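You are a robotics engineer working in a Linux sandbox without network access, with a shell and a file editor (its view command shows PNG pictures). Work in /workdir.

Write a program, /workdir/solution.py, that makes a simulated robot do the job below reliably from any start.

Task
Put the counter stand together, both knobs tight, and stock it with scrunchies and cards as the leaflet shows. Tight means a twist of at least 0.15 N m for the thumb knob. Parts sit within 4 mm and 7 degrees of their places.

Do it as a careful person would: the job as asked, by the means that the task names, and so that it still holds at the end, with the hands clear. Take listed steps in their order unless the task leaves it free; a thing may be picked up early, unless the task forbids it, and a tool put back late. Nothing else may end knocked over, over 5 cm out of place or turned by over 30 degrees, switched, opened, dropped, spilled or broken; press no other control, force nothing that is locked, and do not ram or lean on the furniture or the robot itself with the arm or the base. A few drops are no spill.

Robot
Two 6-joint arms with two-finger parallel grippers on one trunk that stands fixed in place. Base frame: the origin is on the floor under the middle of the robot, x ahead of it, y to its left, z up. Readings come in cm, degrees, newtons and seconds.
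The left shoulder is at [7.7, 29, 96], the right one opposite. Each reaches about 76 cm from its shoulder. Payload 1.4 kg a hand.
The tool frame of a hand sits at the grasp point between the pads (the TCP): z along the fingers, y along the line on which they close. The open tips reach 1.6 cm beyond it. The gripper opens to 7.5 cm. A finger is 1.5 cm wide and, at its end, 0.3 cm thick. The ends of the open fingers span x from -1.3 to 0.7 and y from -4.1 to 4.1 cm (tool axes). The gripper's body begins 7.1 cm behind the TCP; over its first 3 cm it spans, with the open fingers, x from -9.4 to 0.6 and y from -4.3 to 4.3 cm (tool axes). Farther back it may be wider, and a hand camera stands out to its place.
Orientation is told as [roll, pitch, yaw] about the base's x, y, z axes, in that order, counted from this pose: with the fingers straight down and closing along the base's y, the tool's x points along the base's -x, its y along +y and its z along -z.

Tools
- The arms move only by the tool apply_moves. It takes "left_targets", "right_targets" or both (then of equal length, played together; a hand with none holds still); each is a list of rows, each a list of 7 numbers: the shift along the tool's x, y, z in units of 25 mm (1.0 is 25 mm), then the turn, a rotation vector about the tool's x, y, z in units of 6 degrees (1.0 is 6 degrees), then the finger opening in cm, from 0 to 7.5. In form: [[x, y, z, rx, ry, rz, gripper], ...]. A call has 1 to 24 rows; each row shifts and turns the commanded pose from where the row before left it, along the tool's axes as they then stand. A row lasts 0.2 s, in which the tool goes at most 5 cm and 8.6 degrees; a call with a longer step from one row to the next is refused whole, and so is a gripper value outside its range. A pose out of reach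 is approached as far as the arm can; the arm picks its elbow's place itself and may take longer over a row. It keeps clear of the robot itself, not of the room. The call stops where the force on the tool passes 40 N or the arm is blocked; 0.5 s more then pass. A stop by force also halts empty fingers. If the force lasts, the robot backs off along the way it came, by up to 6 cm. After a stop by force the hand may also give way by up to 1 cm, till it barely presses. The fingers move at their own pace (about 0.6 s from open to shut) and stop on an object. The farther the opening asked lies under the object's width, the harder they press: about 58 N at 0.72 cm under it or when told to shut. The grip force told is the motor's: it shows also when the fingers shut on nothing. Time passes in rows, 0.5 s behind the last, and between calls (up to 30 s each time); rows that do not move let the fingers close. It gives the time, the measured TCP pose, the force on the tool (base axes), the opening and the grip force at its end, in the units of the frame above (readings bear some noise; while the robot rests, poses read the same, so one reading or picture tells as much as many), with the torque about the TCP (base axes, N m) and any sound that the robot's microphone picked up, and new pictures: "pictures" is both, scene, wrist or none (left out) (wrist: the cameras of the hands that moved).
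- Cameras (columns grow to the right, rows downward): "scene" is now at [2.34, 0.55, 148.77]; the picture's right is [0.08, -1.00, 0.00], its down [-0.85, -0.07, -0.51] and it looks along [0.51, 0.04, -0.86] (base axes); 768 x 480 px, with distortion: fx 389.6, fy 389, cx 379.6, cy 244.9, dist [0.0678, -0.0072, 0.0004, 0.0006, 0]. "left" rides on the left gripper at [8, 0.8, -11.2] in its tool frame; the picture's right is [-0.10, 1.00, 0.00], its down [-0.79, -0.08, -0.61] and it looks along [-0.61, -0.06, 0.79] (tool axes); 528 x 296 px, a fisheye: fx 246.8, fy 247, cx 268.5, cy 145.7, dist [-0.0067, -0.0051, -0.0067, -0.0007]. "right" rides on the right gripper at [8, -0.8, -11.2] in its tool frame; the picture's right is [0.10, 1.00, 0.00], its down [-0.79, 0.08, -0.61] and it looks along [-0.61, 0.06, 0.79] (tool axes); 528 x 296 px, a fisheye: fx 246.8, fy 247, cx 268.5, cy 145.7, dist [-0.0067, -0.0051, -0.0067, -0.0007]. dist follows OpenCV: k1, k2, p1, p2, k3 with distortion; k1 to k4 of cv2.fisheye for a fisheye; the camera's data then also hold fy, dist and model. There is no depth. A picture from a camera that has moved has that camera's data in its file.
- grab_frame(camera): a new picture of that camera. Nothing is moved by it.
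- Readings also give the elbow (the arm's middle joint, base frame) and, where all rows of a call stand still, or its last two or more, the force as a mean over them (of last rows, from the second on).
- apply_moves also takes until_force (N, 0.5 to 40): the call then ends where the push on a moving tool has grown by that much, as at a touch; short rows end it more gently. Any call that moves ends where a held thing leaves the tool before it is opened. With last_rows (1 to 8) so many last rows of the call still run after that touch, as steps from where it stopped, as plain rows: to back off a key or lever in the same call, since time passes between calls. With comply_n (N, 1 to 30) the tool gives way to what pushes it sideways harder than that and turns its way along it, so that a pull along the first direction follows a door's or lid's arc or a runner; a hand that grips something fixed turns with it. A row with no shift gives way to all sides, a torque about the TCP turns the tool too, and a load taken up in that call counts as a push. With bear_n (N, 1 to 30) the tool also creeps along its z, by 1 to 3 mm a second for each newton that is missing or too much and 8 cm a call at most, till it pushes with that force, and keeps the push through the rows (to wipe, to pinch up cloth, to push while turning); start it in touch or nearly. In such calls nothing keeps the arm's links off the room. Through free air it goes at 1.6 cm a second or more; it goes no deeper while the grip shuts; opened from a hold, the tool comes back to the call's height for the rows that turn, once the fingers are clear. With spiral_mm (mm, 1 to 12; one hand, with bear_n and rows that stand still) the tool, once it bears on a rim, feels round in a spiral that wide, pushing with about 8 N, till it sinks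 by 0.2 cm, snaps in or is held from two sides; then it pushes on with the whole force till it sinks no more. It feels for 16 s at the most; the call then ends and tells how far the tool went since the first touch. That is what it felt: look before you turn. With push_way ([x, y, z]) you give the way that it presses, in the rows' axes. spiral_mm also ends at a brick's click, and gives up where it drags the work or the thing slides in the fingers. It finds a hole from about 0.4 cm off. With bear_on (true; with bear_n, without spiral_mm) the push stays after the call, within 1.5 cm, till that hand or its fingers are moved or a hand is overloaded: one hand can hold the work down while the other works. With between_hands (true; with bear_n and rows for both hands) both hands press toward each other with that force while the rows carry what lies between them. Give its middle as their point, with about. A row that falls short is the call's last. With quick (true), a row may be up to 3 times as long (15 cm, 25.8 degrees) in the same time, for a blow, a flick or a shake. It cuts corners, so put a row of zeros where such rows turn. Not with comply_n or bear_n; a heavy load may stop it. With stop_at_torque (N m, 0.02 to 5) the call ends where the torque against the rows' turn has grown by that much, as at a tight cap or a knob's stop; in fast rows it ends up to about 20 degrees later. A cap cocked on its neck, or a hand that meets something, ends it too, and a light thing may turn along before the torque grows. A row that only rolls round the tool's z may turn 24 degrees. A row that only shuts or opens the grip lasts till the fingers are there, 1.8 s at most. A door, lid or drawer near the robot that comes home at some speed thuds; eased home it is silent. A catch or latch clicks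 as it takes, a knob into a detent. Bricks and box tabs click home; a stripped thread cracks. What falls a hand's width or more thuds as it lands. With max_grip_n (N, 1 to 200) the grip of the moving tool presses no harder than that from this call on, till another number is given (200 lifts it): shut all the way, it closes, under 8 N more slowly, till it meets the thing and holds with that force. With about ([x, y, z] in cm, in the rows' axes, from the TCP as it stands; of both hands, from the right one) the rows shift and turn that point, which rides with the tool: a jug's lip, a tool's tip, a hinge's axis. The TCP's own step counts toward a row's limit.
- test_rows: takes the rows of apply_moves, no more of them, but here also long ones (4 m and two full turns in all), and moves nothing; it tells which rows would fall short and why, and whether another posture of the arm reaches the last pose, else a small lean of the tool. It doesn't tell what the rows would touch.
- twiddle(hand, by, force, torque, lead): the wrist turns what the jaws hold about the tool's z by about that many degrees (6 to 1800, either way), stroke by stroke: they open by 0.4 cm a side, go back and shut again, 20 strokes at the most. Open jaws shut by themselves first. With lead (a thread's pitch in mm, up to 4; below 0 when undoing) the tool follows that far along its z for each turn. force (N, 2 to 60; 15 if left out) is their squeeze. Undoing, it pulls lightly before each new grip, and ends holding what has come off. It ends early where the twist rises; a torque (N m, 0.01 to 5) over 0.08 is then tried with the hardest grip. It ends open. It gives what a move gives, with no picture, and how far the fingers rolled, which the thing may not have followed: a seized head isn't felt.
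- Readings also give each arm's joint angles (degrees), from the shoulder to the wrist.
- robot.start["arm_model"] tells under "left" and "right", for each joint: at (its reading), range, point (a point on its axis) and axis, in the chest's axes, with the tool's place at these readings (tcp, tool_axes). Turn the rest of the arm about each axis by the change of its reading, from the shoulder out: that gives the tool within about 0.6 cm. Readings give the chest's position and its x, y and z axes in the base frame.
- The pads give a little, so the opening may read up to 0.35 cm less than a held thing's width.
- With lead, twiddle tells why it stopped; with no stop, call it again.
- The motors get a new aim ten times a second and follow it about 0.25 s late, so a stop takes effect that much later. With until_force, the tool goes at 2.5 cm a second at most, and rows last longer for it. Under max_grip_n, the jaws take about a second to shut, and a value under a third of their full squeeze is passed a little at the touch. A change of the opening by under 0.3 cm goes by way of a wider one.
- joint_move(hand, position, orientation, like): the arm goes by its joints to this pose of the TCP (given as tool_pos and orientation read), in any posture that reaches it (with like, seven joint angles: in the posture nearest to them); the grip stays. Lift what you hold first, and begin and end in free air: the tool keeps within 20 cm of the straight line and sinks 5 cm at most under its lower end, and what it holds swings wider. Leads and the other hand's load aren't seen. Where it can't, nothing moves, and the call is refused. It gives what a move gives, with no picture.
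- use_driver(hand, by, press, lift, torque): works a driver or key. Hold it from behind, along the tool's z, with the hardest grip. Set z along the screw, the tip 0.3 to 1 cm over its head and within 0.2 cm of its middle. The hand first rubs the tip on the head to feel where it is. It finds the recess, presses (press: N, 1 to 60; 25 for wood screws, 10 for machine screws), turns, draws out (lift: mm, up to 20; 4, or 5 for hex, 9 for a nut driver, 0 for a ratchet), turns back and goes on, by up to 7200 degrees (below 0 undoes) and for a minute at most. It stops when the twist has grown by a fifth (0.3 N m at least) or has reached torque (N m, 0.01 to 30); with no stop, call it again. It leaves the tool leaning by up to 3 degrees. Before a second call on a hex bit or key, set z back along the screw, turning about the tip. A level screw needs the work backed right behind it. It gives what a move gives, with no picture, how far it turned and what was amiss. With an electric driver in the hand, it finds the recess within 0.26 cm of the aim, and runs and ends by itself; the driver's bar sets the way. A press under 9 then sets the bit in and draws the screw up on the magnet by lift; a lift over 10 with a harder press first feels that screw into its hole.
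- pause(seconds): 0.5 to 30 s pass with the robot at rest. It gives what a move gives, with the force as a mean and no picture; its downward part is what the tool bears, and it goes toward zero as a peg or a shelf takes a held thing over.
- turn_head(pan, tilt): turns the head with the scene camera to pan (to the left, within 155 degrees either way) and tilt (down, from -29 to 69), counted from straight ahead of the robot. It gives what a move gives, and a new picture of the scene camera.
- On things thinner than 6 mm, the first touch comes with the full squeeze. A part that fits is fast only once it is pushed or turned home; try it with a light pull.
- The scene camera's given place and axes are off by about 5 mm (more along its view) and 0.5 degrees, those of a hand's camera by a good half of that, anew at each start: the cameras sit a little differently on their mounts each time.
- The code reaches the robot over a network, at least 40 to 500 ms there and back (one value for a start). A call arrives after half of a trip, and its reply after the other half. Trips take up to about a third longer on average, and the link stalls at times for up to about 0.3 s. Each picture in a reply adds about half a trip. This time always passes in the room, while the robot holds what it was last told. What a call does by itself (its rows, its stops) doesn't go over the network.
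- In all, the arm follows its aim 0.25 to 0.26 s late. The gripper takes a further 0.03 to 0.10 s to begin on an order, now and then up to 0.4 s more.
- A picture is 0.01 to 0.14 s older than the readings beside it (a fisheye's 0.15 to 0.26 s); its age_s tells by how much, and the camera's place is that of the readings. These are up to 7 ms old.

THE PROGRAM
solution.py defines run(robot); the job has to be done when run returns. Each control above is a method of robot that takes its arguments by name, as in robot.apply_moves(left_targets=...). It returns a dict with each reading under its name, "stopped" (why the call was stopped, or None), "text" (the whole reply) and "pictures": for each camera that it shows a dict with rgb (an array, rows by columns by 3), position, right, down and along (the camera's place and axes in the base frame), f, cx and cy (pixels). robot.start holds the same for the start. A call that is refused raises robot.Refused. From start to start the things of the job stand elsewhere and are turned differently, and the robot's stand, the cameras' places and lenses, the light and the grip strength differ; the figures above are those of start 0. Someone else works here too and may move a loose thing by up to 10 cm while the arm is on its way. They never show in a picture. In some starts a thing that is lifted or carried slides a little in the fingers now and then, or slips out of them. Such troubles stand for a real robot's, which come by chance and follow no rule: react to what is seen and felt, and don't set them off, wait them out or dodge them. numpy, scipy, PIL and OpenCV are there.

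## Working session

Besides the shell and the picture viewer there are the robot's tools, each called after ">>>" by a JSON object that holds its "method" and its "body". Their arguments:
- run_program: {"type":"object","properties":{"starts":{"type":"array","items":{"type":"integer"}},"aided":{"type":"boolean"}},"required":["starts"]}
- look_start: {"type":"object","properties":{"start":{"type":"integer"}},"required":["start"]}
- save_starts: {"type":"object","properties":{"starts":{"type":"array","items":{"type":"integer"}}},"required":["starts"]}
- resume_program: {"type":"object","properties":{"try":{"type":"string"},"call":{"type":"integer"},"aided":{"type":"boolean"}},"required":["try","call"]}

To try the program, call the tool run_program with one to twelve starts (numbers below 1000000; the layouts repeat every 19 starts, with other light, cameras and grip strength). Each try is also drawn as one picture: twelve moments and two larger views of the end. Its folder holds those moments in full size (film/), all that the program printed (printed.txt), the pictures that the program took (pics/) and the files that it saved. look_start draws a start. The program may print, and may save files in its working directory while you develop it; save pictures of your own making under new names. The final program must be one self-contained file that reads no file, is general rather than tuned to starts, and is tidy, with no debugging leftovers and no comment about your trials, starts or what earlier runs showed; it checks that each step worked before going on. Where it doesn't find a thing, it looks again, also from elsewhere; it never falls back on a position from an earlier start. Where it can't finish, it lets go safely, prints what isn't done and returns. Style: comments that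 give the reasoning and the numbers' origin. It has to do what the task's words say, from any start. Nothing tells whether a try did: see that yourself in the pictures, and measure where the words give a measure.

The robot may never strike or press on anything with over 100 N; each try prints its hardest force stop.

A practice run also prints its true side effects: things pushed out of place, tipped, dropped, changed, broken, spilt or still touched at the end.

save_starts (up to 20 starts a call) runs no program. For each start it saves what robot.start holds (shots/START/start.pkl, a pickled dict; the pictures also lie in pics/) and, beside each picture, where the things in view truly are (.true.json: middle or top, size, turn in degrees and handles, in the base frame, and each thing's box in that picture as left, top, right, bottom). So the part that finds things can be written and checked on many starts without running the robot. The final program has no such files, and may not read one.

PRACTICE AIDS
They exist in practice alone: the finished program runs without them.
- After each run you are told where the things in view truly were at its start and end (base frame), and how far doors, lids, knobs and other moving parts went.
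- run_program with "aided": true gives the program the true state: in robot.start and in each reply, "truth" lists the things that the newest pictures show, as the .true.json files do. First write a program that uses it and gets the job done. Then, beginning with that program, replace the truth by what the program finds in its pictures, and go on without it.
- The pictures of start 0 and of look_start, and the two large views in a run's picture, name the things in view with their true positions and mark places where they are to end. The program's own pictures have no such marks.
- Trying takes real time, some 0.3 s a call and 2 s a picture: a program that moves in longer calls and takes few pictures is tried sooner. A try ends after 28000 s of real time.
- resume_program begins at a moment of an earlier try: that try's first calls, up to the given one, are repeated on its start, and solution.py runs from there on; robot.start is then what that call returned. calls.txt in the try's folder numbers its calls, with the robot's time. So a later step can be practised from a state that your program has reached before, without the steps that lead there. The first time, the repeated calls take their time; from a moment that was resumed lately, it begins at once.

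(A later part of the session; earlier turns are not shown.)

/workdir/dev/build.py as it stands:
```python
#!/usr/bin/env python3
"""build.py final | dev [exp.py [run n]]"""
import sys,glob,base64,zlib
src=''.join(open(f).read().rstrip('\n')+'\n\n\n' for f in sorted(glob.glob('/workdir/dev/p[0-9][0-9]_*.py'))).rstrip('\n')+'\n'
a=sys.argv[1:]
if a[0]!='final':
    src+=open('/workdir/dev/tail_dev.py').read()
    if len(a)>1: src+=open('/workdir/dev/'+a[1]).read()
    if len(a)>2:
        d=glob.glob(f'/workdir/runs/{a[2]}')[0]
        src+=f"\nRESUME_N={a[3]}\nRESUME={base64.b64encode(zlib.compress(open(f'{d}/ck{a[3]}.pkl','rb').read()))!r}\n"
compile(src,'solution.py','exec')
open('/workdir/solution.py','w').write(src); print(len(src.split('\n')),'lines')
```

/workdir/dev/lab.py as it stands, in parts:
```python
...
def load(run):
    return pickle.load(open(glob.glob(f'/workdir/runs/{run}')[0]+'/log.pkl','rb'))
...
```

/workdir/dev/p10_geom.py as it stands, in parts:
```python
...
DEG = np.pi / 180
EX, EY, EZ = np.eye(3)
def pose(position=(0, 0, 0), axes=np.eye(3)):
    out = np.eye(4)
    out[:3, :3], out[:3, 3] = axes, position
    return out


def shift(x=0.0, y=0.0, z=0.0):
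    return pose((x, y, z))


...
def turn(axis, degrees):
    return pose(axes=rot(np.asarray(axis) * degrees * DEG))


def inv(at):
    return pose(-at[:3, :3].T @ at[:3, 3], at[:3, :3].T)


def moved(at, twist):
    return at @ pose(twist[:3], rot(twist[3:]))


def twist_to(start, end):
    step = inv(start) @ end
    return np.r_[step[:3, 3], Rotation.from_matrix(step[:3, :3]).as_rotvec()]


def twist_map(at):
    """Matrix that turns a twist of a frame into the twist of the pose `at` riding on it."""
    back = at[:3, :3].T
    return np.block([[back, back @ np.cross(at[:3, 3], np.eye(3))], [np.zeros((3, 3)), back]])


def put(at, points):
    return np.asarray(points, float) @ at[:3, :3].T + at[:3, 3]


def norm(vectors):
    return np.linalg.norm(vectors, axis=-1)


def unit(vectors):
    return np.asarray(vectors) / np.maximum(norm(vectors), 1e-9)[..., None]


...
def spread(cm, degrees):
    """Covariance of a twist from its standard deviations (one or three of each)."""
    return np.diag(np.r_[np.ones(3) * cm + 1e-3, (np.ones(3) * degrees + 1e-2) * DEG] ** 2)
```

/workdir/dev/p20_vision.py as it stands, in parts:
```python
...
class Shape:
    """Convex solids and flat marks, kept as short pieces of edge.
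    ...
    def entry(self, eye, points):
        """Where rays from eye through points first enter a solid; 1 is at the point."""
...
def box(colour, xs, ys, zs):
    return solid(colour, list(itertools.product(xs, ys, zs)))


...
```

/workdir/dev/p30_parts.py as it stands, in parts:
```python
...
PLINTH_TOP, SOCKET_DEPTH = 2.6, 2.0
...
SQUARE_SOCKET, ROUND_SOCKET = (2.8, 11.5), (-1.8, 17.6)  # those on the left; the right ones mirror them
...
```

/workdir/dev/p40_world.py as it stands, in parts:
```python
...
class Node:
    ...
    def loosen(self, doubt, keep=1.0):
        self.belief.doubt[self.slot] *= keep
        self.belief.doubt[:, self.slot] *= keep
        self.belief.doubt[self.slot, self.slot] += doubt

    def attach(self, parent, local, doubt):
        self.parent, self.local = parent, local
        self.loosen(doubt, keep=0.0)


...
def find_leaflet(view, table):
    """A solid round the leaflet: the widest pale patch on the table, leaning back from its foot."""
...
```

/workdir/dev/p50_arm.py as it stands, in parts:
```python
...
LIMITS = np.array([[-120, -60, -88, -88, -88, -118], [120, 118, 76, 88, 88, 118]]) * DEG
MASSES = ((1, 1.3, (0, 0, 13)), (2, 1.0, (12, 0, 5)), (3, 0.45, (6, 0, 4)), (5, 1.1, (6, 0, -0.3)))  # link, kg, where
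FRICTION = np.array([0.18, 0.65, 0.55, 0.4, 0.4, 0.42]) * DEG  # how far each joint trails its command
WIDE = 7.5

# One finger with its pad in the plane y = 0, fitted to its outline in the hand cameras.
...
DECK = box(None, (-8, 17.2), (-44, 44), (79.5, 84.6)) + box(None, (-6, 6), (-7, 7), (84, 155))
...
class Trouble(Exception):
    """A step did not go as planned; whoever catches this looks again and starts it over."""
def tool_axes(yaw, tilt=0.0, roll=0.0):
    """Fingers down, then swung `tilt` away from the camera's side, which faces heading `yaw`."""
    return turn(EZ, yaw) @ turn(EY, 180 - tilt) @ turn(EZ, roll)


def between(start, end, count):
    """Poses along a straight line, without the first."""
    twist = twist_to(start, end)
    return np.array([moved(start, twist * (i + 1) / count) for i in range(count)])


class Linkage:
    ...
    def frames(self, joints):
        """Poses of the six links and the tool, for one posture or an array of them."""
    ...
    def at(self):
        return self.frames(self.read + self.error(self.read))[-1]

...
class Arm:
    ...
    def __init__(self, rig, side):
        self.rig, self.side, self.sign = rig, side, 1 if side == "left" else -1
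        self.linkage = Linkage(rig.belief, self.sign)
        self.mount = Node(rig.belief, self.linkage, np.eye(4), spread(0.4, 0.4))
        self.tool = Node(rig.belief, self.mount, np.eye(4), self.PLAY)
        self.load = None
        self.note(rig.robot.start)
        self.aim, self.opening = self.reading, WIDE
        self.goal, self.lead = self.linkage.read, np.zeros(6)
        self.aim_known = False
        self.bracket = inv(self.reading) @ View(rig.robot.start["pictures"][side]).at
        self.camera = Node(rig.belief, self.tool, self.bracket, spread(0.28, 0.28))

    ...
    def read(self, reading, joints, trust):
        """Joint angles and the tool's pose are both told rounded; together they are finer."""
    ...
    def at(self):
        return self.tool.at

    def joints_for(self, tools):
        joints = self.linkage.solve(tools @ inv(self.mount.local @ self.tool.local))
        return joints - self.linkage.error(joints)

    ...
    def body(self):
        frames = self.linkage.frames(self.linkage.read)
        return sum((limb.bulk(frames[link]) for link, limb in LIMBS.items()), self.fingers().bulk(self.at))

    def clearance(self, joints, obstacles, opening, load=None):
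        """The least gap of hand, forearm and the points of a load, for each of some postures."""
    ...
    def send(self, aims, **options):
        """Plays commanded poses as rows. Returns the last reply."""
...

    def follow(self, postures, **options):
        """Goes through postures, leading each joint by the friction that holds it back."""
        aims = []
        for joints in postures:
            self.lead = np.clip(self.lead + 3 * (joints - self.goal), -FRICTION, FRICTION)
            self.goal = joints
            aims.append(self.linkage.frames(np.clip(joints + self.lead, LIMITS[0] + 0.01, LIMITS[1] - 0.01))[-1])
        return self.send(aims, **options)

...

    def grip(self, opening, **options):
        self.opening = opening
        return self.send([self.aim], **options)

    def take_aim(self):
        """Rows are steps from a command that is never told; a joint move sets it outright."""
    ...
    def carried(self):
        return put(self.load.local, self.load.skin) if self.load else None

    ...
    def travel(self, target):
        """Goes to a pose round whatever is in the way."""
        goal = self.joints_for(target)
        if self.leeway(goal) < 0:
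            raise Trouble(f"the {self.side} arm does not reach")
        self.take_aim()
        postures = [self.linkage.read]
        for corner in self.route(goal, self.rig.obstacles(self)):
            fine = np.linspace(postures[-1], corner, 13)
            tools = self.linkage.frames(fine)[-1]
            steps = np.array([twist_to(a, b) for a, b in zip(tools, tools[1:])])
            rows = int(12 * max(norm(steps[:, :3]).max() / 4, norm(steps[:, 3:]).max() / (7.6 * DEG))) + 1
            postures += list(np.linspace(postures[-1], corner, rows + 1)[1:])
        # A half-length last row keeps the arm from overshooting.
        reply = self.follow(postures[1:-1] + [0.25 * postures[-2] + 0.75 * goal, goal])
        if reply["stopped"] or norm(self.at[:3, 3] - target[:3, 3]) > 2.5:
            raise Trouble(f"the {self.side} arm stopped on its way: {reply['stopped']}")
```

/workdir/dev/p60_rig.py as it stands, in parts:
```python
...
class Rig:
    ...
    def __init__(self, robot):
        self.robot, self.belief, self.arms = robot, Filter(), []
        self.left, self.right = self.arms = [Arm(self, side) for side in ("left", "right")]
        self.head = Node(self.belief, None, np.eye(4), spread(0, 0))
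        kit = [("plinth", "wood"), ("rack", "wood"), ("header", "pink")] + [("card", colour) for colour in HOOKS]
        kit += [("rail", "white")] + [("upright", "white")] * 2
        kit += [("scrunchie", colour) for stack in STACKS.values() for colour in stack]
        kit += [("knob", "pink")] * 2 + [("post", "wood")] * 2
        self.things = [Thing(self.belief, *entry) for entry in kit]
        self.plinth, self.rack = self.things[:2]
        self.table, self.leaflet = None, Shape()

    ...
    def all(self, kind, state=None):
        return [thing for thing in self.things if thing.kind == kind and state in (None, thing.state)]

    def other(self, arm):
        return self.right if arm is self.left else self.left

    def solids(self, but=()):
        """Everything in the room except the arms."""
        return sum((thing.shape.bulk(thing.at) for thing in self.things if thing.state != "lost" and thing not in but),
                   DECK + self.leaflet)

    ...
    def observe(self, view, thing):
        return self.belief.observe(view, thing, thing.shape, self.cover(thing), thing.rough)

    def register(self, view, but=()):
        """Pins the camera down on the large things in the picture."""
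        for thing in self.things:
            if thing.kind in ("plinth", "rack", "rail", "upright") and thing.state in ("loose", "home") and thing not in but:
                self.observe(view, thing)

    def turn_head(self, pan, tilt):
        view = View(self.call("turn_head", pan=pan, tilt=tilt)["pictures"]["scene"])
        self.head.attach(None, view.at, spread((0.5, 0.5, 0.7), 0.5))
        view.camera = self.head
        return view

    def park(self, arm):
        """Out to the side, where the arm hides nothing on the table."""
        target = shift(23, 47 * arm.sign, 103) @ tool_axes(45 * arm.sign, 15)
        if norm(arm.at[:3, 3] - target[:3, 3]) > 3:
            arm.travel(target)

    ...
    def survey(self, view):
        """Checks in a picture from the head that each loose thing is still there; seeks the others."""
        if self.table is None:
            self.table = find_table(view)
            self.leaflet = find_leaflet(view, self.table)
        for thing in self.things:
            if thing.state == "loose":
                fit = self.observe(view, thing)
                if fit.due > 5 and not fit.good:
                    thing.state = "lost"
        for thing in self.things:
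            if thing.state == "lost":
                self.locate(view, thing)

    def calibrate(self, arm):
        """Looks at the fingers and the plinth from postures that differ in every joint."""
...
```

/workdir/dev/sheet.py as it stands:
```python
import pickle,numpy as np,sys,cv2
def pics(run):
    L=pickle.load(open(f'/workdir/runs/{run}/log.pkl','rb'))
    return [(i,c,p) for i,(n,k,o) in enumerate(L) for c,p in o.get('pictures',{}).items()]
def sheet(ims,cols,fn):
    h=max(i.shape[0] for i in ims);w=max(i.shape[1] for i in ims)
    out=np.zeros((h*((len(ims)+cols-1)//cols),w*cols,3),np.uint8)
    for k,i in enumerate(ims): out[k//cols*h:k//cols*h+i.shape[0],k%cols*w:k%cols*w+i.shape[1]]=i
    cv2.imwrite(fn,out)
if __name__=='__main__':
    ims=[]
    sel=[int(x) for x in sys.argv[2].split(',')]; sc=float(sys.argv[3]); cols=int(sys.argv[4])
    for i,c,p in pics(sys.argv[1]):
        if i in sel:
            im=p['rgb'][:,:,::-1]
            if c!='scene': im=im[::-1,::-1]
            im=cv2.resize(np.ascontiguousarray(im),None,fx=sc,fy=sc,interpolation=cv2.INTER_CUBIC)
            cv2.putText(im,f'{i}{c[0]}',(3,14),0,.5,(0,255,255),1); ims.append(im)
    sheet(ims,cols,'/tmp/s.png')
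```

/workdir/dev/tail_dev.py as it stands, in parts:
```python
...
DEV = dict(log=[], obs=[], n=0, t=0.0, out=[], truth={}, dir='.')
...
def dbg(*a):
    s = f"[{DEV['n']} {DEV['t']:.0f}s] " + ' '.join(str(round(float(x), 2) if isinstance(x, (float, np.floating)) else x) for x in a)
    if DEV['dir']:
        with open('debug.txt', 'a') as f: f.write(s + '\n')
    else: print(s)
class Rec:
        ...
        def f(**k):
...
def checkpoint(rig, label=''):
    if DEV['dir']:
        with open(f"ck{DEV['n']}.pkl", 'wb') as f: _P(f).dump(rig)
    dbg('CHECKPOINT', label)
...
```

```bash
cd /workdir/dev; python3 - <<'E'
s=open('p50_arm.py').read()
a=s.index("    def follow(self"); b=s.index("    def grip(self")
s=s[:a]+'''    def play(self, commands, **options):
        """Plays commanded joint angles."""
        return self.send(self.linkage.frames(np.clip(commands, *LIMITS))[-1], **options)

    def follow(self, postures, **options):
        """Goes through postures, leading each joint by the friction that holds it back."""
        commands = []
        for joints in postures:
            self.lead = np.clip(self.lead + 4 * (joints - self.goal), -FRICTION, FRICTION)
            self.goal = joints
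            commands.append(joints + self.lead + self.trim)
        return self.play(commands + commands[-1:], **options)  # a still row lets the arm catch up

    def reach(self, tools):
        joints = self.joints_for(tools)
        if self.leeway(joints).min() < -1:
            raise Trouble(f"the {self.side} arm does not reach")
        return joints

    def line(self, target, step=1.0, **options):
        """Moves the tool straight to a pose, `step` cm a row."""
        twist = twist_to(self.at, target)
        count = int(max(norm(twist[:3]), norm(twist[3:]) / (4 * DEG)) / step) + 1
        return self.follow(self.reach(between(self.at, target, count)), **options)

    def home_in(self, target, back=EZ, within=0.1, about=np.zeros(3), tries=3):
        """Brings a point of the tool exactly to its place, coming from the side `back`.

        The joints stick and then jump by some millimetres, so nudging does not converge.
        The same short run-up, repeated with the last miss taken off, does.
        """
        goal = self.reach(target)
        run_up = self.reach(pose(back) @ target) - goal
        way = np.where(run_up < 0, 1, -1)
        run_up = -way * (2 * FRICTION + np.maximum(abs(run_up), 0.35 * DEG))
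        for _ in range(tries):
            self.goal, self.lead = goal, way * FRICTION
            self.play([goal + self.lead + self.trim + part * run_up for part in (1, 1, 0.55, 0.28, 0.1, 0, 0)])
            miss = put(target, about) - put(self.at, about)
            if norm(np.cross(miss, unit(back))) < within and norm(miss) < within + 0.15:
                return
            self.trim = np.clip(self.trim + 0.75 * (goal - self.linkage.read), -FRICTION, FRICTION)

'''+s[b:]
s=s.replace("self.goal, self.lead = self.linkage.read, np.zeros(6)\n        self.aim_known = False","self.goal, self.lead, self.trim = self.linkage.read, np.zeros(6), np.zeros(6)\n        self.aim_known = False")
s=s.replace("FRICTION = np.array([0.18, 0.65, 0.55, 0.4, 0.4, 0.42])","FRICTION = np.array([0.25, 0.72, 0.52, 0.42, 0.42, 0.37])")
s=s.replace('''        goal = self.joints_for(target)
        if self.leeway(goal) < 0:
            raise Trouble(f"the {self.side} arm does not reach")
        self.take_aim()
''','''        goal, other = self.reach(target), self.rig.other(self)
        if self.clearance(goal[None], other.body(), WIDE, self.carried())[0] < 3:
            self.rig.park(other)
        self.take_aim()
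        self.trim = 0.4 * self.trim + 0.6 * DROOP
''')
s=s.replace("WIDE = 7.5\n","DROOP = np.array([0, -0.15, -0.15, 0, 0, 0]) * DEG  # makes up for the weight that the motors leave uncarried\nWIDE = 7.5\n")
open('p50_arm.py','w').write(s)
s=open('p60_rig.py').read()
s=s.replace("self.table, self.leaflet = None, Shape()","self.table, self.room = None, DECK")
s=s.replace("DECK + self.leaflet)","self.room)")
s=s.replace("            self.leaflet = find_leaflet(view, self.table)\n","""            wall = box(None, (-50, 150), self.table[1, 1] + np.array([3, 50]), (0, 200))  # close along the left edge
            self.room = DECK + wall + find_leaflet(view, self.table)
""")
s=s.rstrip('\n')+'''

    def watch(self, worker, points):
        """Has the other hand look at some points, from near by and across the worker's own view."""
        arm, middle = self.other(worker), np.mean(points, 0)
        sight = unit((-0.4, 0, 0.92))  # in tool axes: just past the fingertips
        tools = np.array([pose(middle) @ tool_axes(yaw, tilt) @ pose(-arm.camera.local[:3, 3] - away * sight)
                          for yaw in range(-120, 121, 15) for tilt in (0, 15, 30, 42, 54)
                          for away in (20, 24, 29, 35, 43)] + [arm.at])
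        joints = arm.joints_for(tools)
        eyes = (tools @ arm.camera.local)[:, :3, 3]
        across = norm(np.cross(unit(eyes - middle), unit(worker.camera.at[:3, 3] - middle)))
        cost = norm(eyes - middle) / (across + 0.3)
        cost[-1] *= 0.75  # staying put is preferred
        obstacles = self.obstacles(arm)
        for i in np.argsort(cost):
            rays = unit(put(inv(tools[i] @ arm.camera.local), points))
            if arm.leeway(joints[i]) < 3 or rays[:, 2].min() < 0.75 or abs(rays[:, 1] + 0.25).max() > 0.22:
                continue
            if (arm.clearance(joints[i:i + 1], obstacles, WIDE)[0] > 2.5
                    and arm.clearance(joints[i:i + 1], worker.body(), WIDE)[0] > 5
                    and obstacles.entry(eyes[i], np.array(points)).min() > 0.93):
                if i < len(tools) - 1:
                    arm.opening = WIDE
                    arm.travel(tools[i])
                return [arm]
        return []
'''
open('p60_rig.py','w').write(s)
E
cat > p70_hands.py <<'E'
# ---------------------------------------------------------------- taking and putting

class Grip:
    """A way to hold a thing: the tool's pose in the thing's axes, and how much it is disliked."""

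    def __init__(self, at, width, opening, cost, force=200):
        self.at, self.width, self.opening, self.cost, self.force = at, width, opening, cost, force


def pads(point, yaw, tilt, depth, roll=0.0):
    """The tool with the pads' middle line through a point, the tips `depth` cm beyond it."""
    return pose(point) @ tool_axes(yaw, tilt, roll) @ shift(0.15 + 0.25 * min(depth, 1.5), 0, depth - 1.55)


GRIPS = {
    "post": [Grip(pads((0, 0, 7.3), 0, tilt, 1.3), 1.6, 4.0, tilt / 60) for tilt in range(-30, 76, 15)],
    "upright": [Grip(pads((0, 0, height), 0, tilt, 0.5), 1.55, 3.6, abs(tilt - 80) / 20 + abs(height - 10) / 3)
                for tilt in (60, 67, 75, 82, 90, 100, 110) for height in (7, 8.5, 10, 11.5, 13)],
}
SPINS = {"post": 24, "upright": 4, "scrunchie": 24, "knob": 24}


class Hands(Rig):
    def spins(self, thing):
        count = SPINS.get(thing.kind, 1)
        return np.array([turn(EZ, 360 * i / count) for i in range(count)])

    def costs(self, arm, thing, at, grips, back=3 * EZ):
        """How awkward each grip (rows) is at each of a thing's equal turns (columns); inf if impossible."""
        obstacles = self.solids([thing])
        out = []
        for grip in grips:
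            tools = at @ self.spins(thing) @ grip.at
            joints = arm.joints_for(np.array([tools, pose(back) @ tools]))
            leeway, gap = arm.leeway(joints).min(0), np.zeros(len(tools))
            able = leeway > 2
            if able.any():
                gap[able] = arm.clearance(joints[0, able], obstacles, grip.opening)
            awkward = 6 / np.maximum(leeway, 1) + 0.25 / np.maximum(gap, 0.01) + 0.3 * abs(joints[0, :, 4:]).sum(1)
            out.append(np.where(gap > 0.1, awkward, np.inf))
        return np.array(out)

    def plan(self, thing, goal):
        """The best (cost, arm, grip, spin at the pick, spin at the goal) to bring a thing to a goal."""
        options, grips, spins = [], GRIPS[thing.kind], self.spins(thing)
        for arm in self.arms:
            here, there = self.costs(arm, thing, thing.at, grips), self.costs(arm, thing, goal, grips)
            options += [(a.min() + b.min() + grip.cost, arm, grip, spins[a.argmin()], spins[b.argmin()])
                        for grip, a, b in zip(grips, here, there)]
        return min(options, key=lambda option: option[0])

    def in_hand(self, thing, slide, swing):
        """Covariance for a held thing, which can only slide and swing in the plane of the pads."""
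        to_thing = twist_map(thing.local)
        doubt = to_thing @ spread((slide, 0.03, slide), (0.5, swing, 0.5)) @ to_thing.T
        if thing.round:
            doubt[5] = doubt[:, 5] = 0
        return doubt + spread(0, 0)

    def look(self, arms, *things):
        """Pictures from some hands (None is the head); gives the fits of the last thing."""
        fits = []
        for arm in arms:
            view = self.view(arm)
            self.register(view, things)
            fits.append([self.observe(view, thing) for thing in things][-1])
        return fits

    def pick(self, arm, thing, grip, spin):
        arm.opening = grip.opening
        arm.travel(shift(z=4) @ thing.at @ spin @ grip.at)
        for height in (1.8, 0):
            if not self.look([arm], thing)[0].good:
                raise Trouble(f"the {thing} is not where it was")
            if height:
                arm.home_in(shift(z=height) @ thing.at @ spin @ grip.at, within=0.15)
        arm.line(thing.at @ spin @ grip.at, 0.6)
        # The pads centre and square the thing; what is off in their own plane stays off.
        off = twist_to(thing.at @ spin @ grip.at, arm.at) * (1, 0, 1, 0, 1, 0)
        arm.grip(0, max_grip_n=grip.force)
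        if abs(arm.width - grip.width) > 0.5:
            raise Trouble(f"the fingers missed the {thing}")
        thing.local = inv(moved(grip.at, off))
        thing.attach(arm.tool, thing.local, self.in_hand(thing, 0.1, 1.5))
        thing.state, arm.load = "held", thing
        arm.line(shift(z=3) @ arm.at)

    def release(self, arm, opening, base, back=3 * EZ):
        thing, arm.load = arm.load, None
        thing.attach(base, inv(base.at) @ thing.at, spread(0.15, 2))
        thing.state = "home"
        arm.grip(opening)
        arm.line(pose(back) @ arm.at)


Job = Hands
E
cat > e2.py <<'E'
def rel(thing,goal):
    t=twist_to(goal,thing.at); return np.r_[t[:3],t[3:]/DEG]
def tr(name):
    return [(t['centre'],t['foot_top_z'],t['yaw']) for t in DEV['truth'] or [] if name in t['name']]
def experiment(rig):
    for arm in rig.arms: rig.park(arm)
    rig.survey(rig.turn_head(0, 55))
    for arm in rig.arms: rig.calibrate(arm); rig.park(arm)
    rig.survey(rig.view())
    checkpoint(rig)
    P=rig.plinth
    for kind,(x,y) in (('post',ROUND_SOCKET),('upright',SQUARE_SOCKET)):
      for side in (1,-1):
        place=shift(x,y*side,PLINTH_TOP-SOCKET_DEPTH)
        (cost,arm,grip,s0,s1),thing=min(((rig.plan(t,P.at@place),t) for t in rig.all(kind,'loose')),key=lambda o:o[0][0])
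        dbg(kind,side,cost,arm.side,grip.cost,grip.at[:3,2:].T.ravel())
        if cost==np.inf: continue
        rig.pick(arm,thing,grip,s0); dbg('width',arm.width)
        goal=lambda h: P.at@place@s1@shift(z=SOCKET_DEPTH+h)
        arm.travel(goal(1.5)@inv(thing.local))
        eyes=[arm]+rig.watch(arm,[goal(.3)[:3,3],goal(2)[:3,3]])
        thing.loosen(rig.in_hand(thing,.2,3))
        for h in (.5,.3):
            rig.look(eyes,P,thing); dbg('seen',rel(thing,goal(0)))
            arm.home_in(goal(h)@inv(thing.local),within=.08,about=thing.local[:3,3])
        rig.look(eyes,P,thing); dbg('seen',rel(thing,goal(0)),tr(kind))
        checkpoint(rig,'above')
        arm.send([arm.aim]*5,bear_n=12,spiral_mm=4,push_way=(arm.at[:3,:3].T@-EZ).tolist())
        dbg('read',rel(thing,goal(0)),arm.force); thing.loosen(rig.in_hand(thing,.2,3))
        rig.look(eyes,P,thing); dbg('seen',rel(thing,goal(0)),tr(kind))
        rig.release(arm,grip.opening,P)
        rig.look(eyes,P,thing); dbg('END',rel(thing,goal(0)),tr(kind))
        checkpoint(rig,'done')
E
./build.py dev e2.py
```

```text
1394 lines
```

>>> {"method": "run_program", "body": {"starts": [6,3], "aided": true}}

```text
start 6: the program ran to its end; ended at 150 s after 60 calls; force stops 0; side effects: none; picture: runs/007_start6/film.png
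truly, at the start (base frame, cm): stand plinth middle [53.3, 9.9, 75.3], turned -89.0 degrees; stand upright middle [31.1, 28.5, 74.8], turned 75.0 degrees; scrunchie post middle [43.4, 25.2, 78.4], turned -92.0 degrees; stand upright middle [38.3, 29.0, 74.8], turned 97.0 degrees; scrunchie post middle [39.5, 15.4, 78.4], turned -98.0 degrees; hook rail middle [39.3, -1.0, 75.3], turned -85.0 degrees; header card middle [61.0, -26.9, 77.6], turned -83.0 degrees; hang card middle [52.9, -32.0, 78.8], turned -83.0 degrees; hang card middle [45.4, -24.5, 78.8], turned -83.0 degrees; hang card middle [46.3, -32.8, 78.8], turned -83.0 degrees; hang card middle [51.9, -23.7, 78.8], turned -83.0 degrees; stand scrunchie middle [54.4, 40.1, 74.7], turned -156.0 degrees; stand scrunchie middle [30.2, 42.7, 74.7], turned 144.0 degrees; stand scrunchie middle [49.5, 53.8, 74.7], turned 90.0 degrees; stand scrunchie middle [30.4, 52.6, 74.7], turned -149.0 degrees; stand scrunchie middle [65.2, 47.5, 74.7], turned -175.0 degrees
truly, at the end (base frame, cm): stand plinth middle [53.3, 9.9, 75.3], turned -89.0 degrees; stand upright middle [31.1, 28.5, 74.8], turned 75.0 degrees; scrunchie post middle [36.5, 29.5, 75.8], turned 97.0 degrees; stand upright middle [39.0, 30.7, 74.8], turned 9.0 degrees; scrunchie post middle [51.3, 27.4, 79.2], turned -81.0 degrees; hook rail middle [39.3, -1.0, 75.3], turned -85.0 degrees; header card middle [61.0, -26.9, 77.6], turned -83.0 degrees; hang card middle [52.9, -32.0, 78.8], turned -83.0 degrees; hang card middle [45.4, -24.5, 78.8], turned -83.0 degrees; hang card middle [46.3, -32.8, 78.8], turned -83.0 degrees; hang card middle [51.9, -23.7, 78.8], turned -83.0 degrees; stand scrunchie middle [54.4, 40.1, 74.7], turned -156.0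 degrees; stand scrunchie middle [30.2, 42.7, 74.7], turned 144.0 degrees; stand scrunchie middle [30.4, 52.6, 74.7], turned -149.0 degrees; stand scrunchie middle [45.8, 62.7, 74.7], turned 109.0 degrees; thumb knob middle [69.9, -13.2, 74.9], turned 25.0 degrees
call last):
  File "solution.py", line 1354, in run
    elif 'experiment' in globals(): experiment((globals().get('Job') or Rig)(r))
                                    ~~~~~~~~~~^^^^^^^^^^^^^^^^^^^^^^^^^^^^^^^^^^
  File "solution.py", line 1378, in experiment
    rig.pick(arm,thing,grip,s0); dbg('width',arm.width)
    ~~~~~~~~^^^^^^^^^^^^^^^^^^^
  File "solution.py", line 1273, in pick
    raise Trouble(f"the fingers missed the {thing}")
<run_path>.Trouble: the fingers missed the white upright

start 3: the program ran to its end; ended at 276 s after 142 calls; force stops 0; side effects: none; picture: runs/007_start3/film.png
truly, at the start (base frame, cm): stand plinth middle [56.0, 2.4, 75.3], turned -95.0 degrees; stand upright middle [32.3, 23.2, 74.8], turned 78.0 degrees; scrunchie post middle [44.7, 18.7, 78.4], turned -111.0 degrees; stand upright middle [39.0, 19.1, 74.8], turned 96.0 degrees; scrunchie post middle [45.0, 10.7, 78.4], turned -70.0 degrees; hook rail middle [38.2, -5.1, 75.3], turned -88.0 degrees; header card middle [58.6, -28.5, 77.6], turned -90.0 degrees; hang card middle [50.0, -32.7, 78.8], turned -90.0 degrees; hang card middle [43.4, -24.3, 78.8], turned -90.0 degrees; hang card middle [43.4, -32.7, 78.8], turned -90.0 degrees; hang card middle [50.0, -24.3, 78.8], turned -90.0 degrees; stand scrunchie middle [44.6, 43.5, 74.7], turned -29.0 degrees; stand scrunchie middle [50.6, 54.4, 74.7], turned 131.0 degrees; stand scrunchie middle [56.1, 37.4, 74.7], turned 177.0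 degrees; stand scrunchie middle [29.7, 42.1, 74.7], turned 87.0 degrees; stand scrunchie middle [78.3, 32.1, 74.7], turned -22.0 degrees
truly, at the end (base frame, cm): stand plinth middle [55.8, 2.4, 75.3], turned -95.0 degrees; stand upright middle [65.4, -1.0, 74.8], turned 1.0 degrees; scrunchie post middle [49.4, 21.0, 76.3], turned -81.0 degrees; stand upright middle [61.3, 12.9, 77.7], turned -5.0 degrees; scrunchie post middle [42.5, -9.5, 74.8], turned 128.0 degrees; hook rail middle [35.4, -4.3, 75.3], turned -101.0 degrees; header card middle [58.6, -28.5, 77.6], turned -90.0 degrees; hang card middle [50.0, -32.7, 78.8], turned -90.0 degrees; hang card middle [43.4, -24.3, 78.8], turned -90.0 degrees; hang card middle [43.4, -32.7, 78.8], turned -90.0 degrees; hang card middle [50.0, -24.3, 78.8], turned -90.0 degrees; stand scrunchie middle [44.6, 43.5, 74.7], turned -29.0 degrees; stand scrunchie middle [50.6, 54.4, 74.7], turned 131.0 degrees; stand scrunchie middle [56.1, 37.4, 74.7], turned 177.0 degrees; stand scrunchie middle [29.7, 42.1, 74.7], turned 87.0 degrees; stand scrunchie middle [78.3, 32.1, 74.7], turned -22.0 degrees
```

```bash
cd /workdir/runs; cat 007*/debug.txt | cut -c1-330
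```

```text
[24 49s] CHECKPOINT 
[24 49s] post 1 0.7 left 0.25 [ 0.26  0.   -0.97 -0.52  0.    7.42]
[31 60s] width 1.47
[36 69s] seen [ 0.03  0.02  1.49  0.26  1.2  -0.18]
[41 76s] seen [ 0.13  0.21  0.48 -0.05 -0.51  0.5 ]
[46 82s] seen [-0.17 -0.09  0.11 -0.06  0.07 -0.13] [([55.8, 20.0, 81.1], [76.7, 85.5], -102.0), ([45.0, 10.7, 78.4], [74.0, 82.8], -70.0)]
[46 82s] CHECKPOINT above
[47 100s]   > apply_moves the left tool went since the first touch: [0.07, 0.07, -0.07]
[47 100s] read [ 0.27 -0.22 -0.16 -1.41 -3.01 -0.  ] [ 2.7 -1.1 11.6]
[49 100s] seen [ 0.38 -0.23 -0.04 -1.74 -4.06  0.13] [([56.0, 20.0, 81.0], [76.5, 85.4], -103.0), ([45.0, 10.7, 78.4], [74.0, 82.8], -70.0)]
[53 103s] END [ 0.38 -0.23 -0.04 -1.74 -4.06  0.13] [([50.0, 21.0, 76.3], [73.5, 79.2], -81.0), ([45.0, 10.7, 78.4], [74.0, 82.8], -70.0)]
[53 103s] CHECKPOINT done
[53 103s] post -1 0.91 right 0.5 [ 0.5   0.   -0.87 -0.54  0.    7.28]
[62 118s] width 1.47
[66 126s] seen [-0.13  0.07  1.8   0.43  0.32  0.05]
[71 133s] seen [-0.08  0.11  0.23  0.13 -0.02  0.02]
[76 139s] seen [-0.07  0.23  0.03  0.19  0.04  0.28] [([50.0, 21.0, 76.3], [73.5, 79.2], -81.0), ([52.4, -14.7, 81.0], [76.6, 85.4], -91.0)]
[76 139s] CHECKPOINT above
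[77 158s]   > apply_moves the right tool went since the first touch: [0.07, -0.04, -0.06]
[77 158s] read [ 0.93  0.1  -0.12 -0.46 -7.3  -0.07] [ 0.7 -0.5 10.3]
[79 158s] seen [ 1.14  0.08  0.   -0.35 -7.37 -0.08] [([49.9, 21.0, 76.3], [73.5, 79.2], -81.0), ([53.1, -14.6, 81.0], [76.5, 85.5], -91.0)]
[83 161s] END [ 1.14  0.08  0.   -0.35 -7.37 -0.08] [([49.9, 21.0, 76.3], [73.5, 79.2], -81.0), ([46.3, -14.8, 76.2], [73.5, 78.9], -76.0)]
[83 161s] CHECKPOINT done
[83 161s] upright 1 2.05 left 0.25 [ 0.97  0.   -0.26 -1.09  0.   10.01]
[90 172s] width 1.48
[95 182s] seen [-0.72  0.12  1.47  0.06  2.59  0.15]
[100 188s] seen [ 0.07 -0.06  0.35 -0.05  0.18  0.24]
[104 193s] seen [0.06 0.04 0.19 0.08 0.06 0.22] [([32.3, 23.2, 74.8], [74.0, 75.6], 78.0), ([60.2, 13.5, 85.7], [77.0, 94.3], -5.0)]
[104 193s] CHECKPOINT above
[105 206s]   > apply_moves the left tool went since the first touch: [0.67, -0.08, -2.62]
[105 206s] read [ 3.11 -0.69 -3.04 -2.5  -6.53  0.15] [-0.4 -0.3  5.4]
[107 206s] seen [  4.41  -0.69  -2.68  -2.51 -11.46  -0.03] [([32.3, 23.2, 74.8], [74.0, 75.6], 78.0), ([62.4, 13.0, 82.6], [74.0, 91.2], -5.0)]
[111 209s] END [  4.41  -0.69  -2.68  -2.51 -11.46  -0.03] [([32.3, 23.2, 74.8], [74.0, 75.6], 78.0), ([61.3, 12.9, 77.7], [74.5, 80.8], -5.0)]
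[111 209s] CHECKPOINT done
[111 209s] upright -1 1.95 left 0.25 [ 0.97  0.   -0.26 -1.09  0.   10.01]
[119 222s] width 1.51
[125 238s] seen [-0.17  0.11  1.3   0.1  -0.49  0.3 ]
[130 245s] seen [ 0.14  0.02  0.46  0.07 -0.14  0.44]
[135 252s] seen [-0.05 -0.03  0.3  -0.18 -0.05  0.06] [([57.6, -9.4, 85.6], [77.0, 94.2], -7.0), ([61.3, 12.9, 77.7], [74.5, 80.8], -5.0)]
[135 252s] CHECKPOINT above
[136 272s]   > apply_moves the left tool went since the first touch: [-0.15, -0.15, -0.27]
[136 272s] read [  2.46  -2.8   -0.08  -9.63 -10.72   1.37] [ 3.5 -1.1  5.8]
[138 272s] seen [  2.95  -2.72   0.34  -9.44 -12.42   1.16] [([58.6, -10.5, 85.1], [76.5, 93.7], -4.0), ([61.3, 12.9, 77.7], [74.5, 80.8], -5.0)]
[142 276s] END [  2.95  -2.72   0.34  -9.44 -12.42   1.16] [([65.4, -1.0, 74.8], [74.0, 75.6], 1.0), ([61.3, 12.9, 77.7], [74.5, 80.8], -5.0)]
[142 276s] CHECKPOINT done
[142 276s] cpu 13.91
[22 56s] CHECKPOINT 
[22 56s] post 1 0.69 left 0.25 [ 0.26  0.   -0.97 -0.52  0.    7.42]
[29 71s] width 1.48
[34 81s] seen [ 0.23 -0.18  1.5  -0.28 -0.46 -0.45]
[38 88s] seen [-0.02  0.14  0.47  0.25  0.09  0.28]
[41 92s] seen [-0.03  0.08  0.19  0.13  0.07  0.2 ] [([43.4, 25.2, 78.4], [74.0, 82.8], -92.0), ([51.2, 27.6, 81.1], [76.7, 85.5], -82.0)]
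[41 92s] CHECKPOINT above
[42 113s]   > apply_moves the left tool went since the first touch: [0.02, -0.04, -0.02]
[42 113s] read [ 0.18 -0.02 -1.82  0.41 -1.04  0.25] [-1.5  0.3 10.2]
[44 113s] seen [ 0.07  0.   -1.79  0.4  -0.54  0.26] [([43.4, 25.2, 78.4], [74.0, 82.8], -92.0), ([51.3, 27.4, 79.2], [74.8, 83.6], -81.0)]
[48 118s] END [ 0.06 -0.07 -1.67 -0.08 -0.41  0.41] [([43.4, 25.2, 78.4], [74.0, 82.8], -92.0), ([51.3, 27.4, 79.2], [74.8, 83.6], -81.0)]
[48 118s] CHECKPOINT done
[48 118s] post -1 inf left -0.5 [-0.5   0.   -0.87 -0.29  0.    7.75]
[48 118s] upright 1 1.87 left 0.25 [ 0.97  0.   -0.26 -1.09  0.   10.01]
[60 149s] Traceback (most recent call last):
  File "solution.py", line 1354, in run
    elif 'experiment' in globals(): experiment((globals().get('Job') or Rig)(r))
                                    ~~~~~~~~~~^^^^^^^^^^^^^^^^^^^^^^^^^^^^^^^^^^
  File "solution.py", line 1378, in experiment
    rig.pick(arm,thing,grip,s0); dbg('width',arm.width)
    ~~~~~~~~^^^^^^^^^^^^^^^^^^^
  File "solution.py", line 1273, in pick
    raise Trouble(f"the fingers missed the {thing}")
<run_path>.Trouble: the fingers missed the white upright

[60 149s] cpu 9.59
```

```bash
cd /workdir/dev; ./show.py 007_start6 40-44,48-60 1 3; python3 - <<'E'
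import pickle,numpy as np
np.set_printoptions(precision=2,suppress=True)
L,O=pickle.load(open('/workdir/runs/007_start6/log.pkl','rb'))
for n,name,k,o in L[48:]:
    print(n,name,len(k.get('left_targets',[])),o.get('left_tool_pos'),o.get('left_orientation'),[(t['name'][-4:],t['centre']) for t in o.get('truth',[]) if 'post' in t['name'] or 'upr' in t['name']])
E
```

```text
7
48 grab_frame 0 None None [('ight', [31.1, 28.5, 74.8]), ('post', [43.4, 25.2, 78.4]), ('ight', [38.3, 29.0, 74.8]), ('post', [51.3, 27.4, 79.2])]
49 apply_moves 0 [49.91, 26.96, 80.18] [-2.3, -13.0, 1.1] [('ight', [31.1, 28.5, 74.8]), ('post', [43.4, 25.2, 78.4]), ('ight', [38.3, 29.0, 74.8]), ('post', [51.3, 27.4, 79.2])]
50 apply_moves 0 [49.93, 26.96, 80.2] [-2.3, -13.0, 1.1] [('ight', [31.1, 28.5, 74.8]), ('post', [43.4, 25.2, 78.4]), ('ight', [38.3, 29.0, 74.8]), ('post', [51.3, 27.4, 79.2])]
51 joint_move 0 [49.93, 27.04, 80.13] [-2.2, -13.0, 1.2] [('ight', [31.1, 28.5, 74.8]), ('post', [43.4, 25.2, 78.4]), ('ight', [38.3, 29.0, 74.8]), ('post', [51.3, 27.4, 79.2])]
52 apply_moves 24 [37.55, 27.65, 79.88] [-1.6, 12.6, -76.4] [('ight', [31.1, 28.5, 74.8]), ('post', [36.9, 27.6, 76.1]), ('ight', [38.3, 29.0, 74.8]), ('post', [51.3, 27.4, 79.2])]
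53 apply_moves 3 [38.53, 27.19, 79.41] [-0.7, 13.3, -83.0] [('ight', [31.1, 28.5, 74.8]), ('post', [36.9, 27.6, 76.2]), ('ight', [38.3, 29.0, 74.8]), ('post', [51.3, 27.4, 79.2])]
54 grab_frame 0 None None [('ight', [31.1, 28.5, 74.8]), ('post', [36.9, 27.5, 76.2]), ('ight', [38.3, 29.0, 74.8]), ('post', [51.3, 27.4, 79.2])]
55 apply_moves 7 [38.75, 27.16, 78.21] [0.2, 13.6, -83.4] [('ight', [31.1, 28.5, 74.8]), ('post', [36.4, 27.4, 76.0]), ('ight', [38.3, 29.0, 74.8]), ('post', [51.3, 27.4, 79.2])]
56 apply_moves 7 [38.54, 27.49, 78.13] [-0.1, 14.2, -83.3] [('ight', [31.1, 28.5, 74.8]), ('post', [36.1, 27.6, 75.9]), ('ight', [38.3, 29.0, 74.8]), ('post', [51.3, 27.4, 79.2])]
57 apply_moves 7 [38.36, 27.39, 77.92] [-0.6, 13.9, -83.2] [('ight', [31.1, 28.5, 74.8]), ('post', [35.9, 28.0, 75.9]), ('ight', [38.4, 29.0, 74.8]), ('post', [51.3, 27.4, 79.2])]
58 grab_frame 0 None None [('ight', [31.1, 28.5, 74.8]), ('post', [35.9, 28.0, 75.9]), ('ight', [38.4, 29.0, 74.8]), ('post', [51.3, 27.4, 79.2])]
59 apply_moves 6 [38.07, 28.01, 77.73] [-1.1, 16.7, -83.7] [('ight', [31.1, 28.5, 74.8]), ('post', [35.7, 28.3, 75.8]), ('ight', [38.4, 29.1, 74.8]), ('post', [51.3, 27.4, 79.2])]
60 apply_moves 1 [37.82, 27.57, 75.39] [-1.7, 15.0, -83.7] [('ight', [31.1, 28.5, 74.8]), ('post', [36.5, 29.5, 75.8]), ('ight', [39.0, 30.7, 74.8]), ('post', [51.3, 27.4, 79.2])]
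```

View /tmp/s.png

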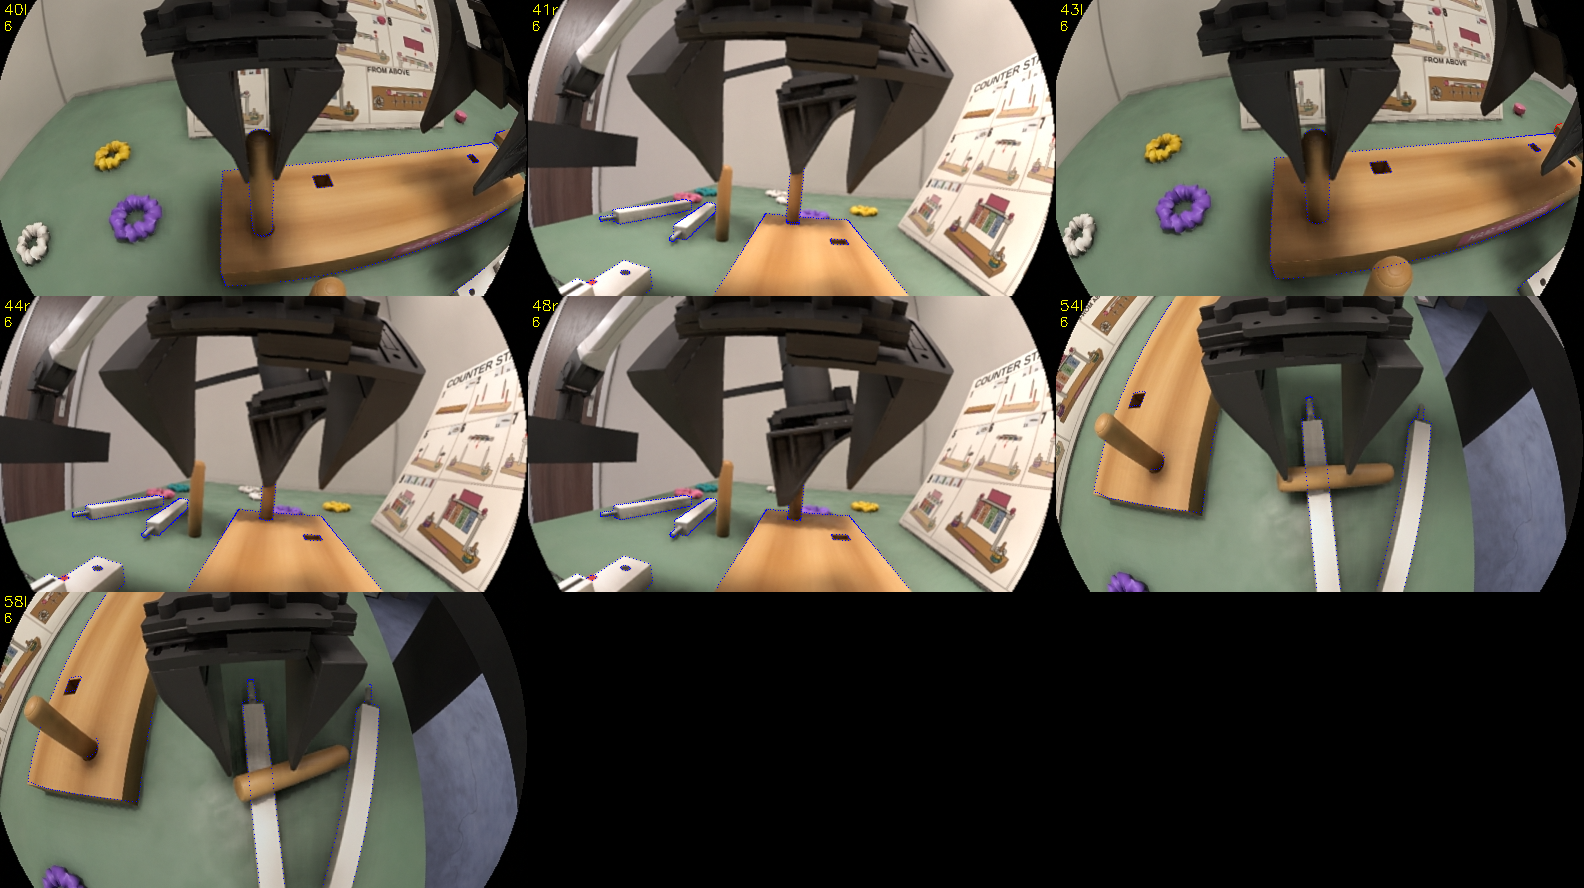

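```bash
cd /workdir/dev; cat >> lab.py <<'E'
class Fake:
    Refused=Exception
def ck(run,n,robot=None):
    class U(pickle.Unpickler):
        def persistent_load(s,i): return robot if i=='robot' else globals()[i]
    return U(open(glob.glob(f'/workdir/runs/{run}')[0]+f'/ck{n}.pkl','rb')).load()
def pic(run,n,cam=None):
    d=glob.glob(f'/workdir/runs/{run}')[0]; L=load(run)[0]
    o=[e[3] for e in L if e[0]==n and isinstance(e[3],dict)][0]; cam=cam or list(o['pictures'])[0]
    nums=sorted({int(f.split('/')[-1].split('_')[0]) for f in glob.glob(d+'/pics/*.png')})
    ent=[e[0] for e in L if isinstance(e[3],dict) and e[3].get('pictures')]
    fn=dict(zip(ent[::-1],nums[::-1]))[n]
    return {**o['pictures'][cam],'rgb':cv2.imread(f'{d}/pics/{fn:03d}_{cam}.png')[:,:,::-1]}
E
cat > /tmp/b.py <<'E'
exec(open('/workdir/dev/lab.py').read())
r=ck('007_start6',48)
for t in r.all('post'): print(t.state,t.at[:3,3],t.at[:3,2])
E
python3 /tmp/b.py; ./show.py 007_start3 45-49,75-79,103-107,134-138 2.5 4 '' ; ./show.py 007_start3 45-49,75-79 3 4 post 130; cp /tmp/s.png /tmp/s1.png;  ./show.py 007_start3 103-107,134-138 .75 4; python3 -c "
import cv2,sys;sys.path.insert(0,'/workdir/dev');import numpy as np
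a,b=cv2.imread('/tmp/s1.png'),cv2.imread('/tmp/s.png');cv2.imwrite('/tmp/s.png',np.vstack([a,b[:,:a.shape[1]]]))"
```

```text
home [51.17 27.01 74.91] [-0.01  0.    1.  ]
loose [42.56 24.51 74.8 ] [ 0.84  0.54 -0.  ]
16
8
8
```

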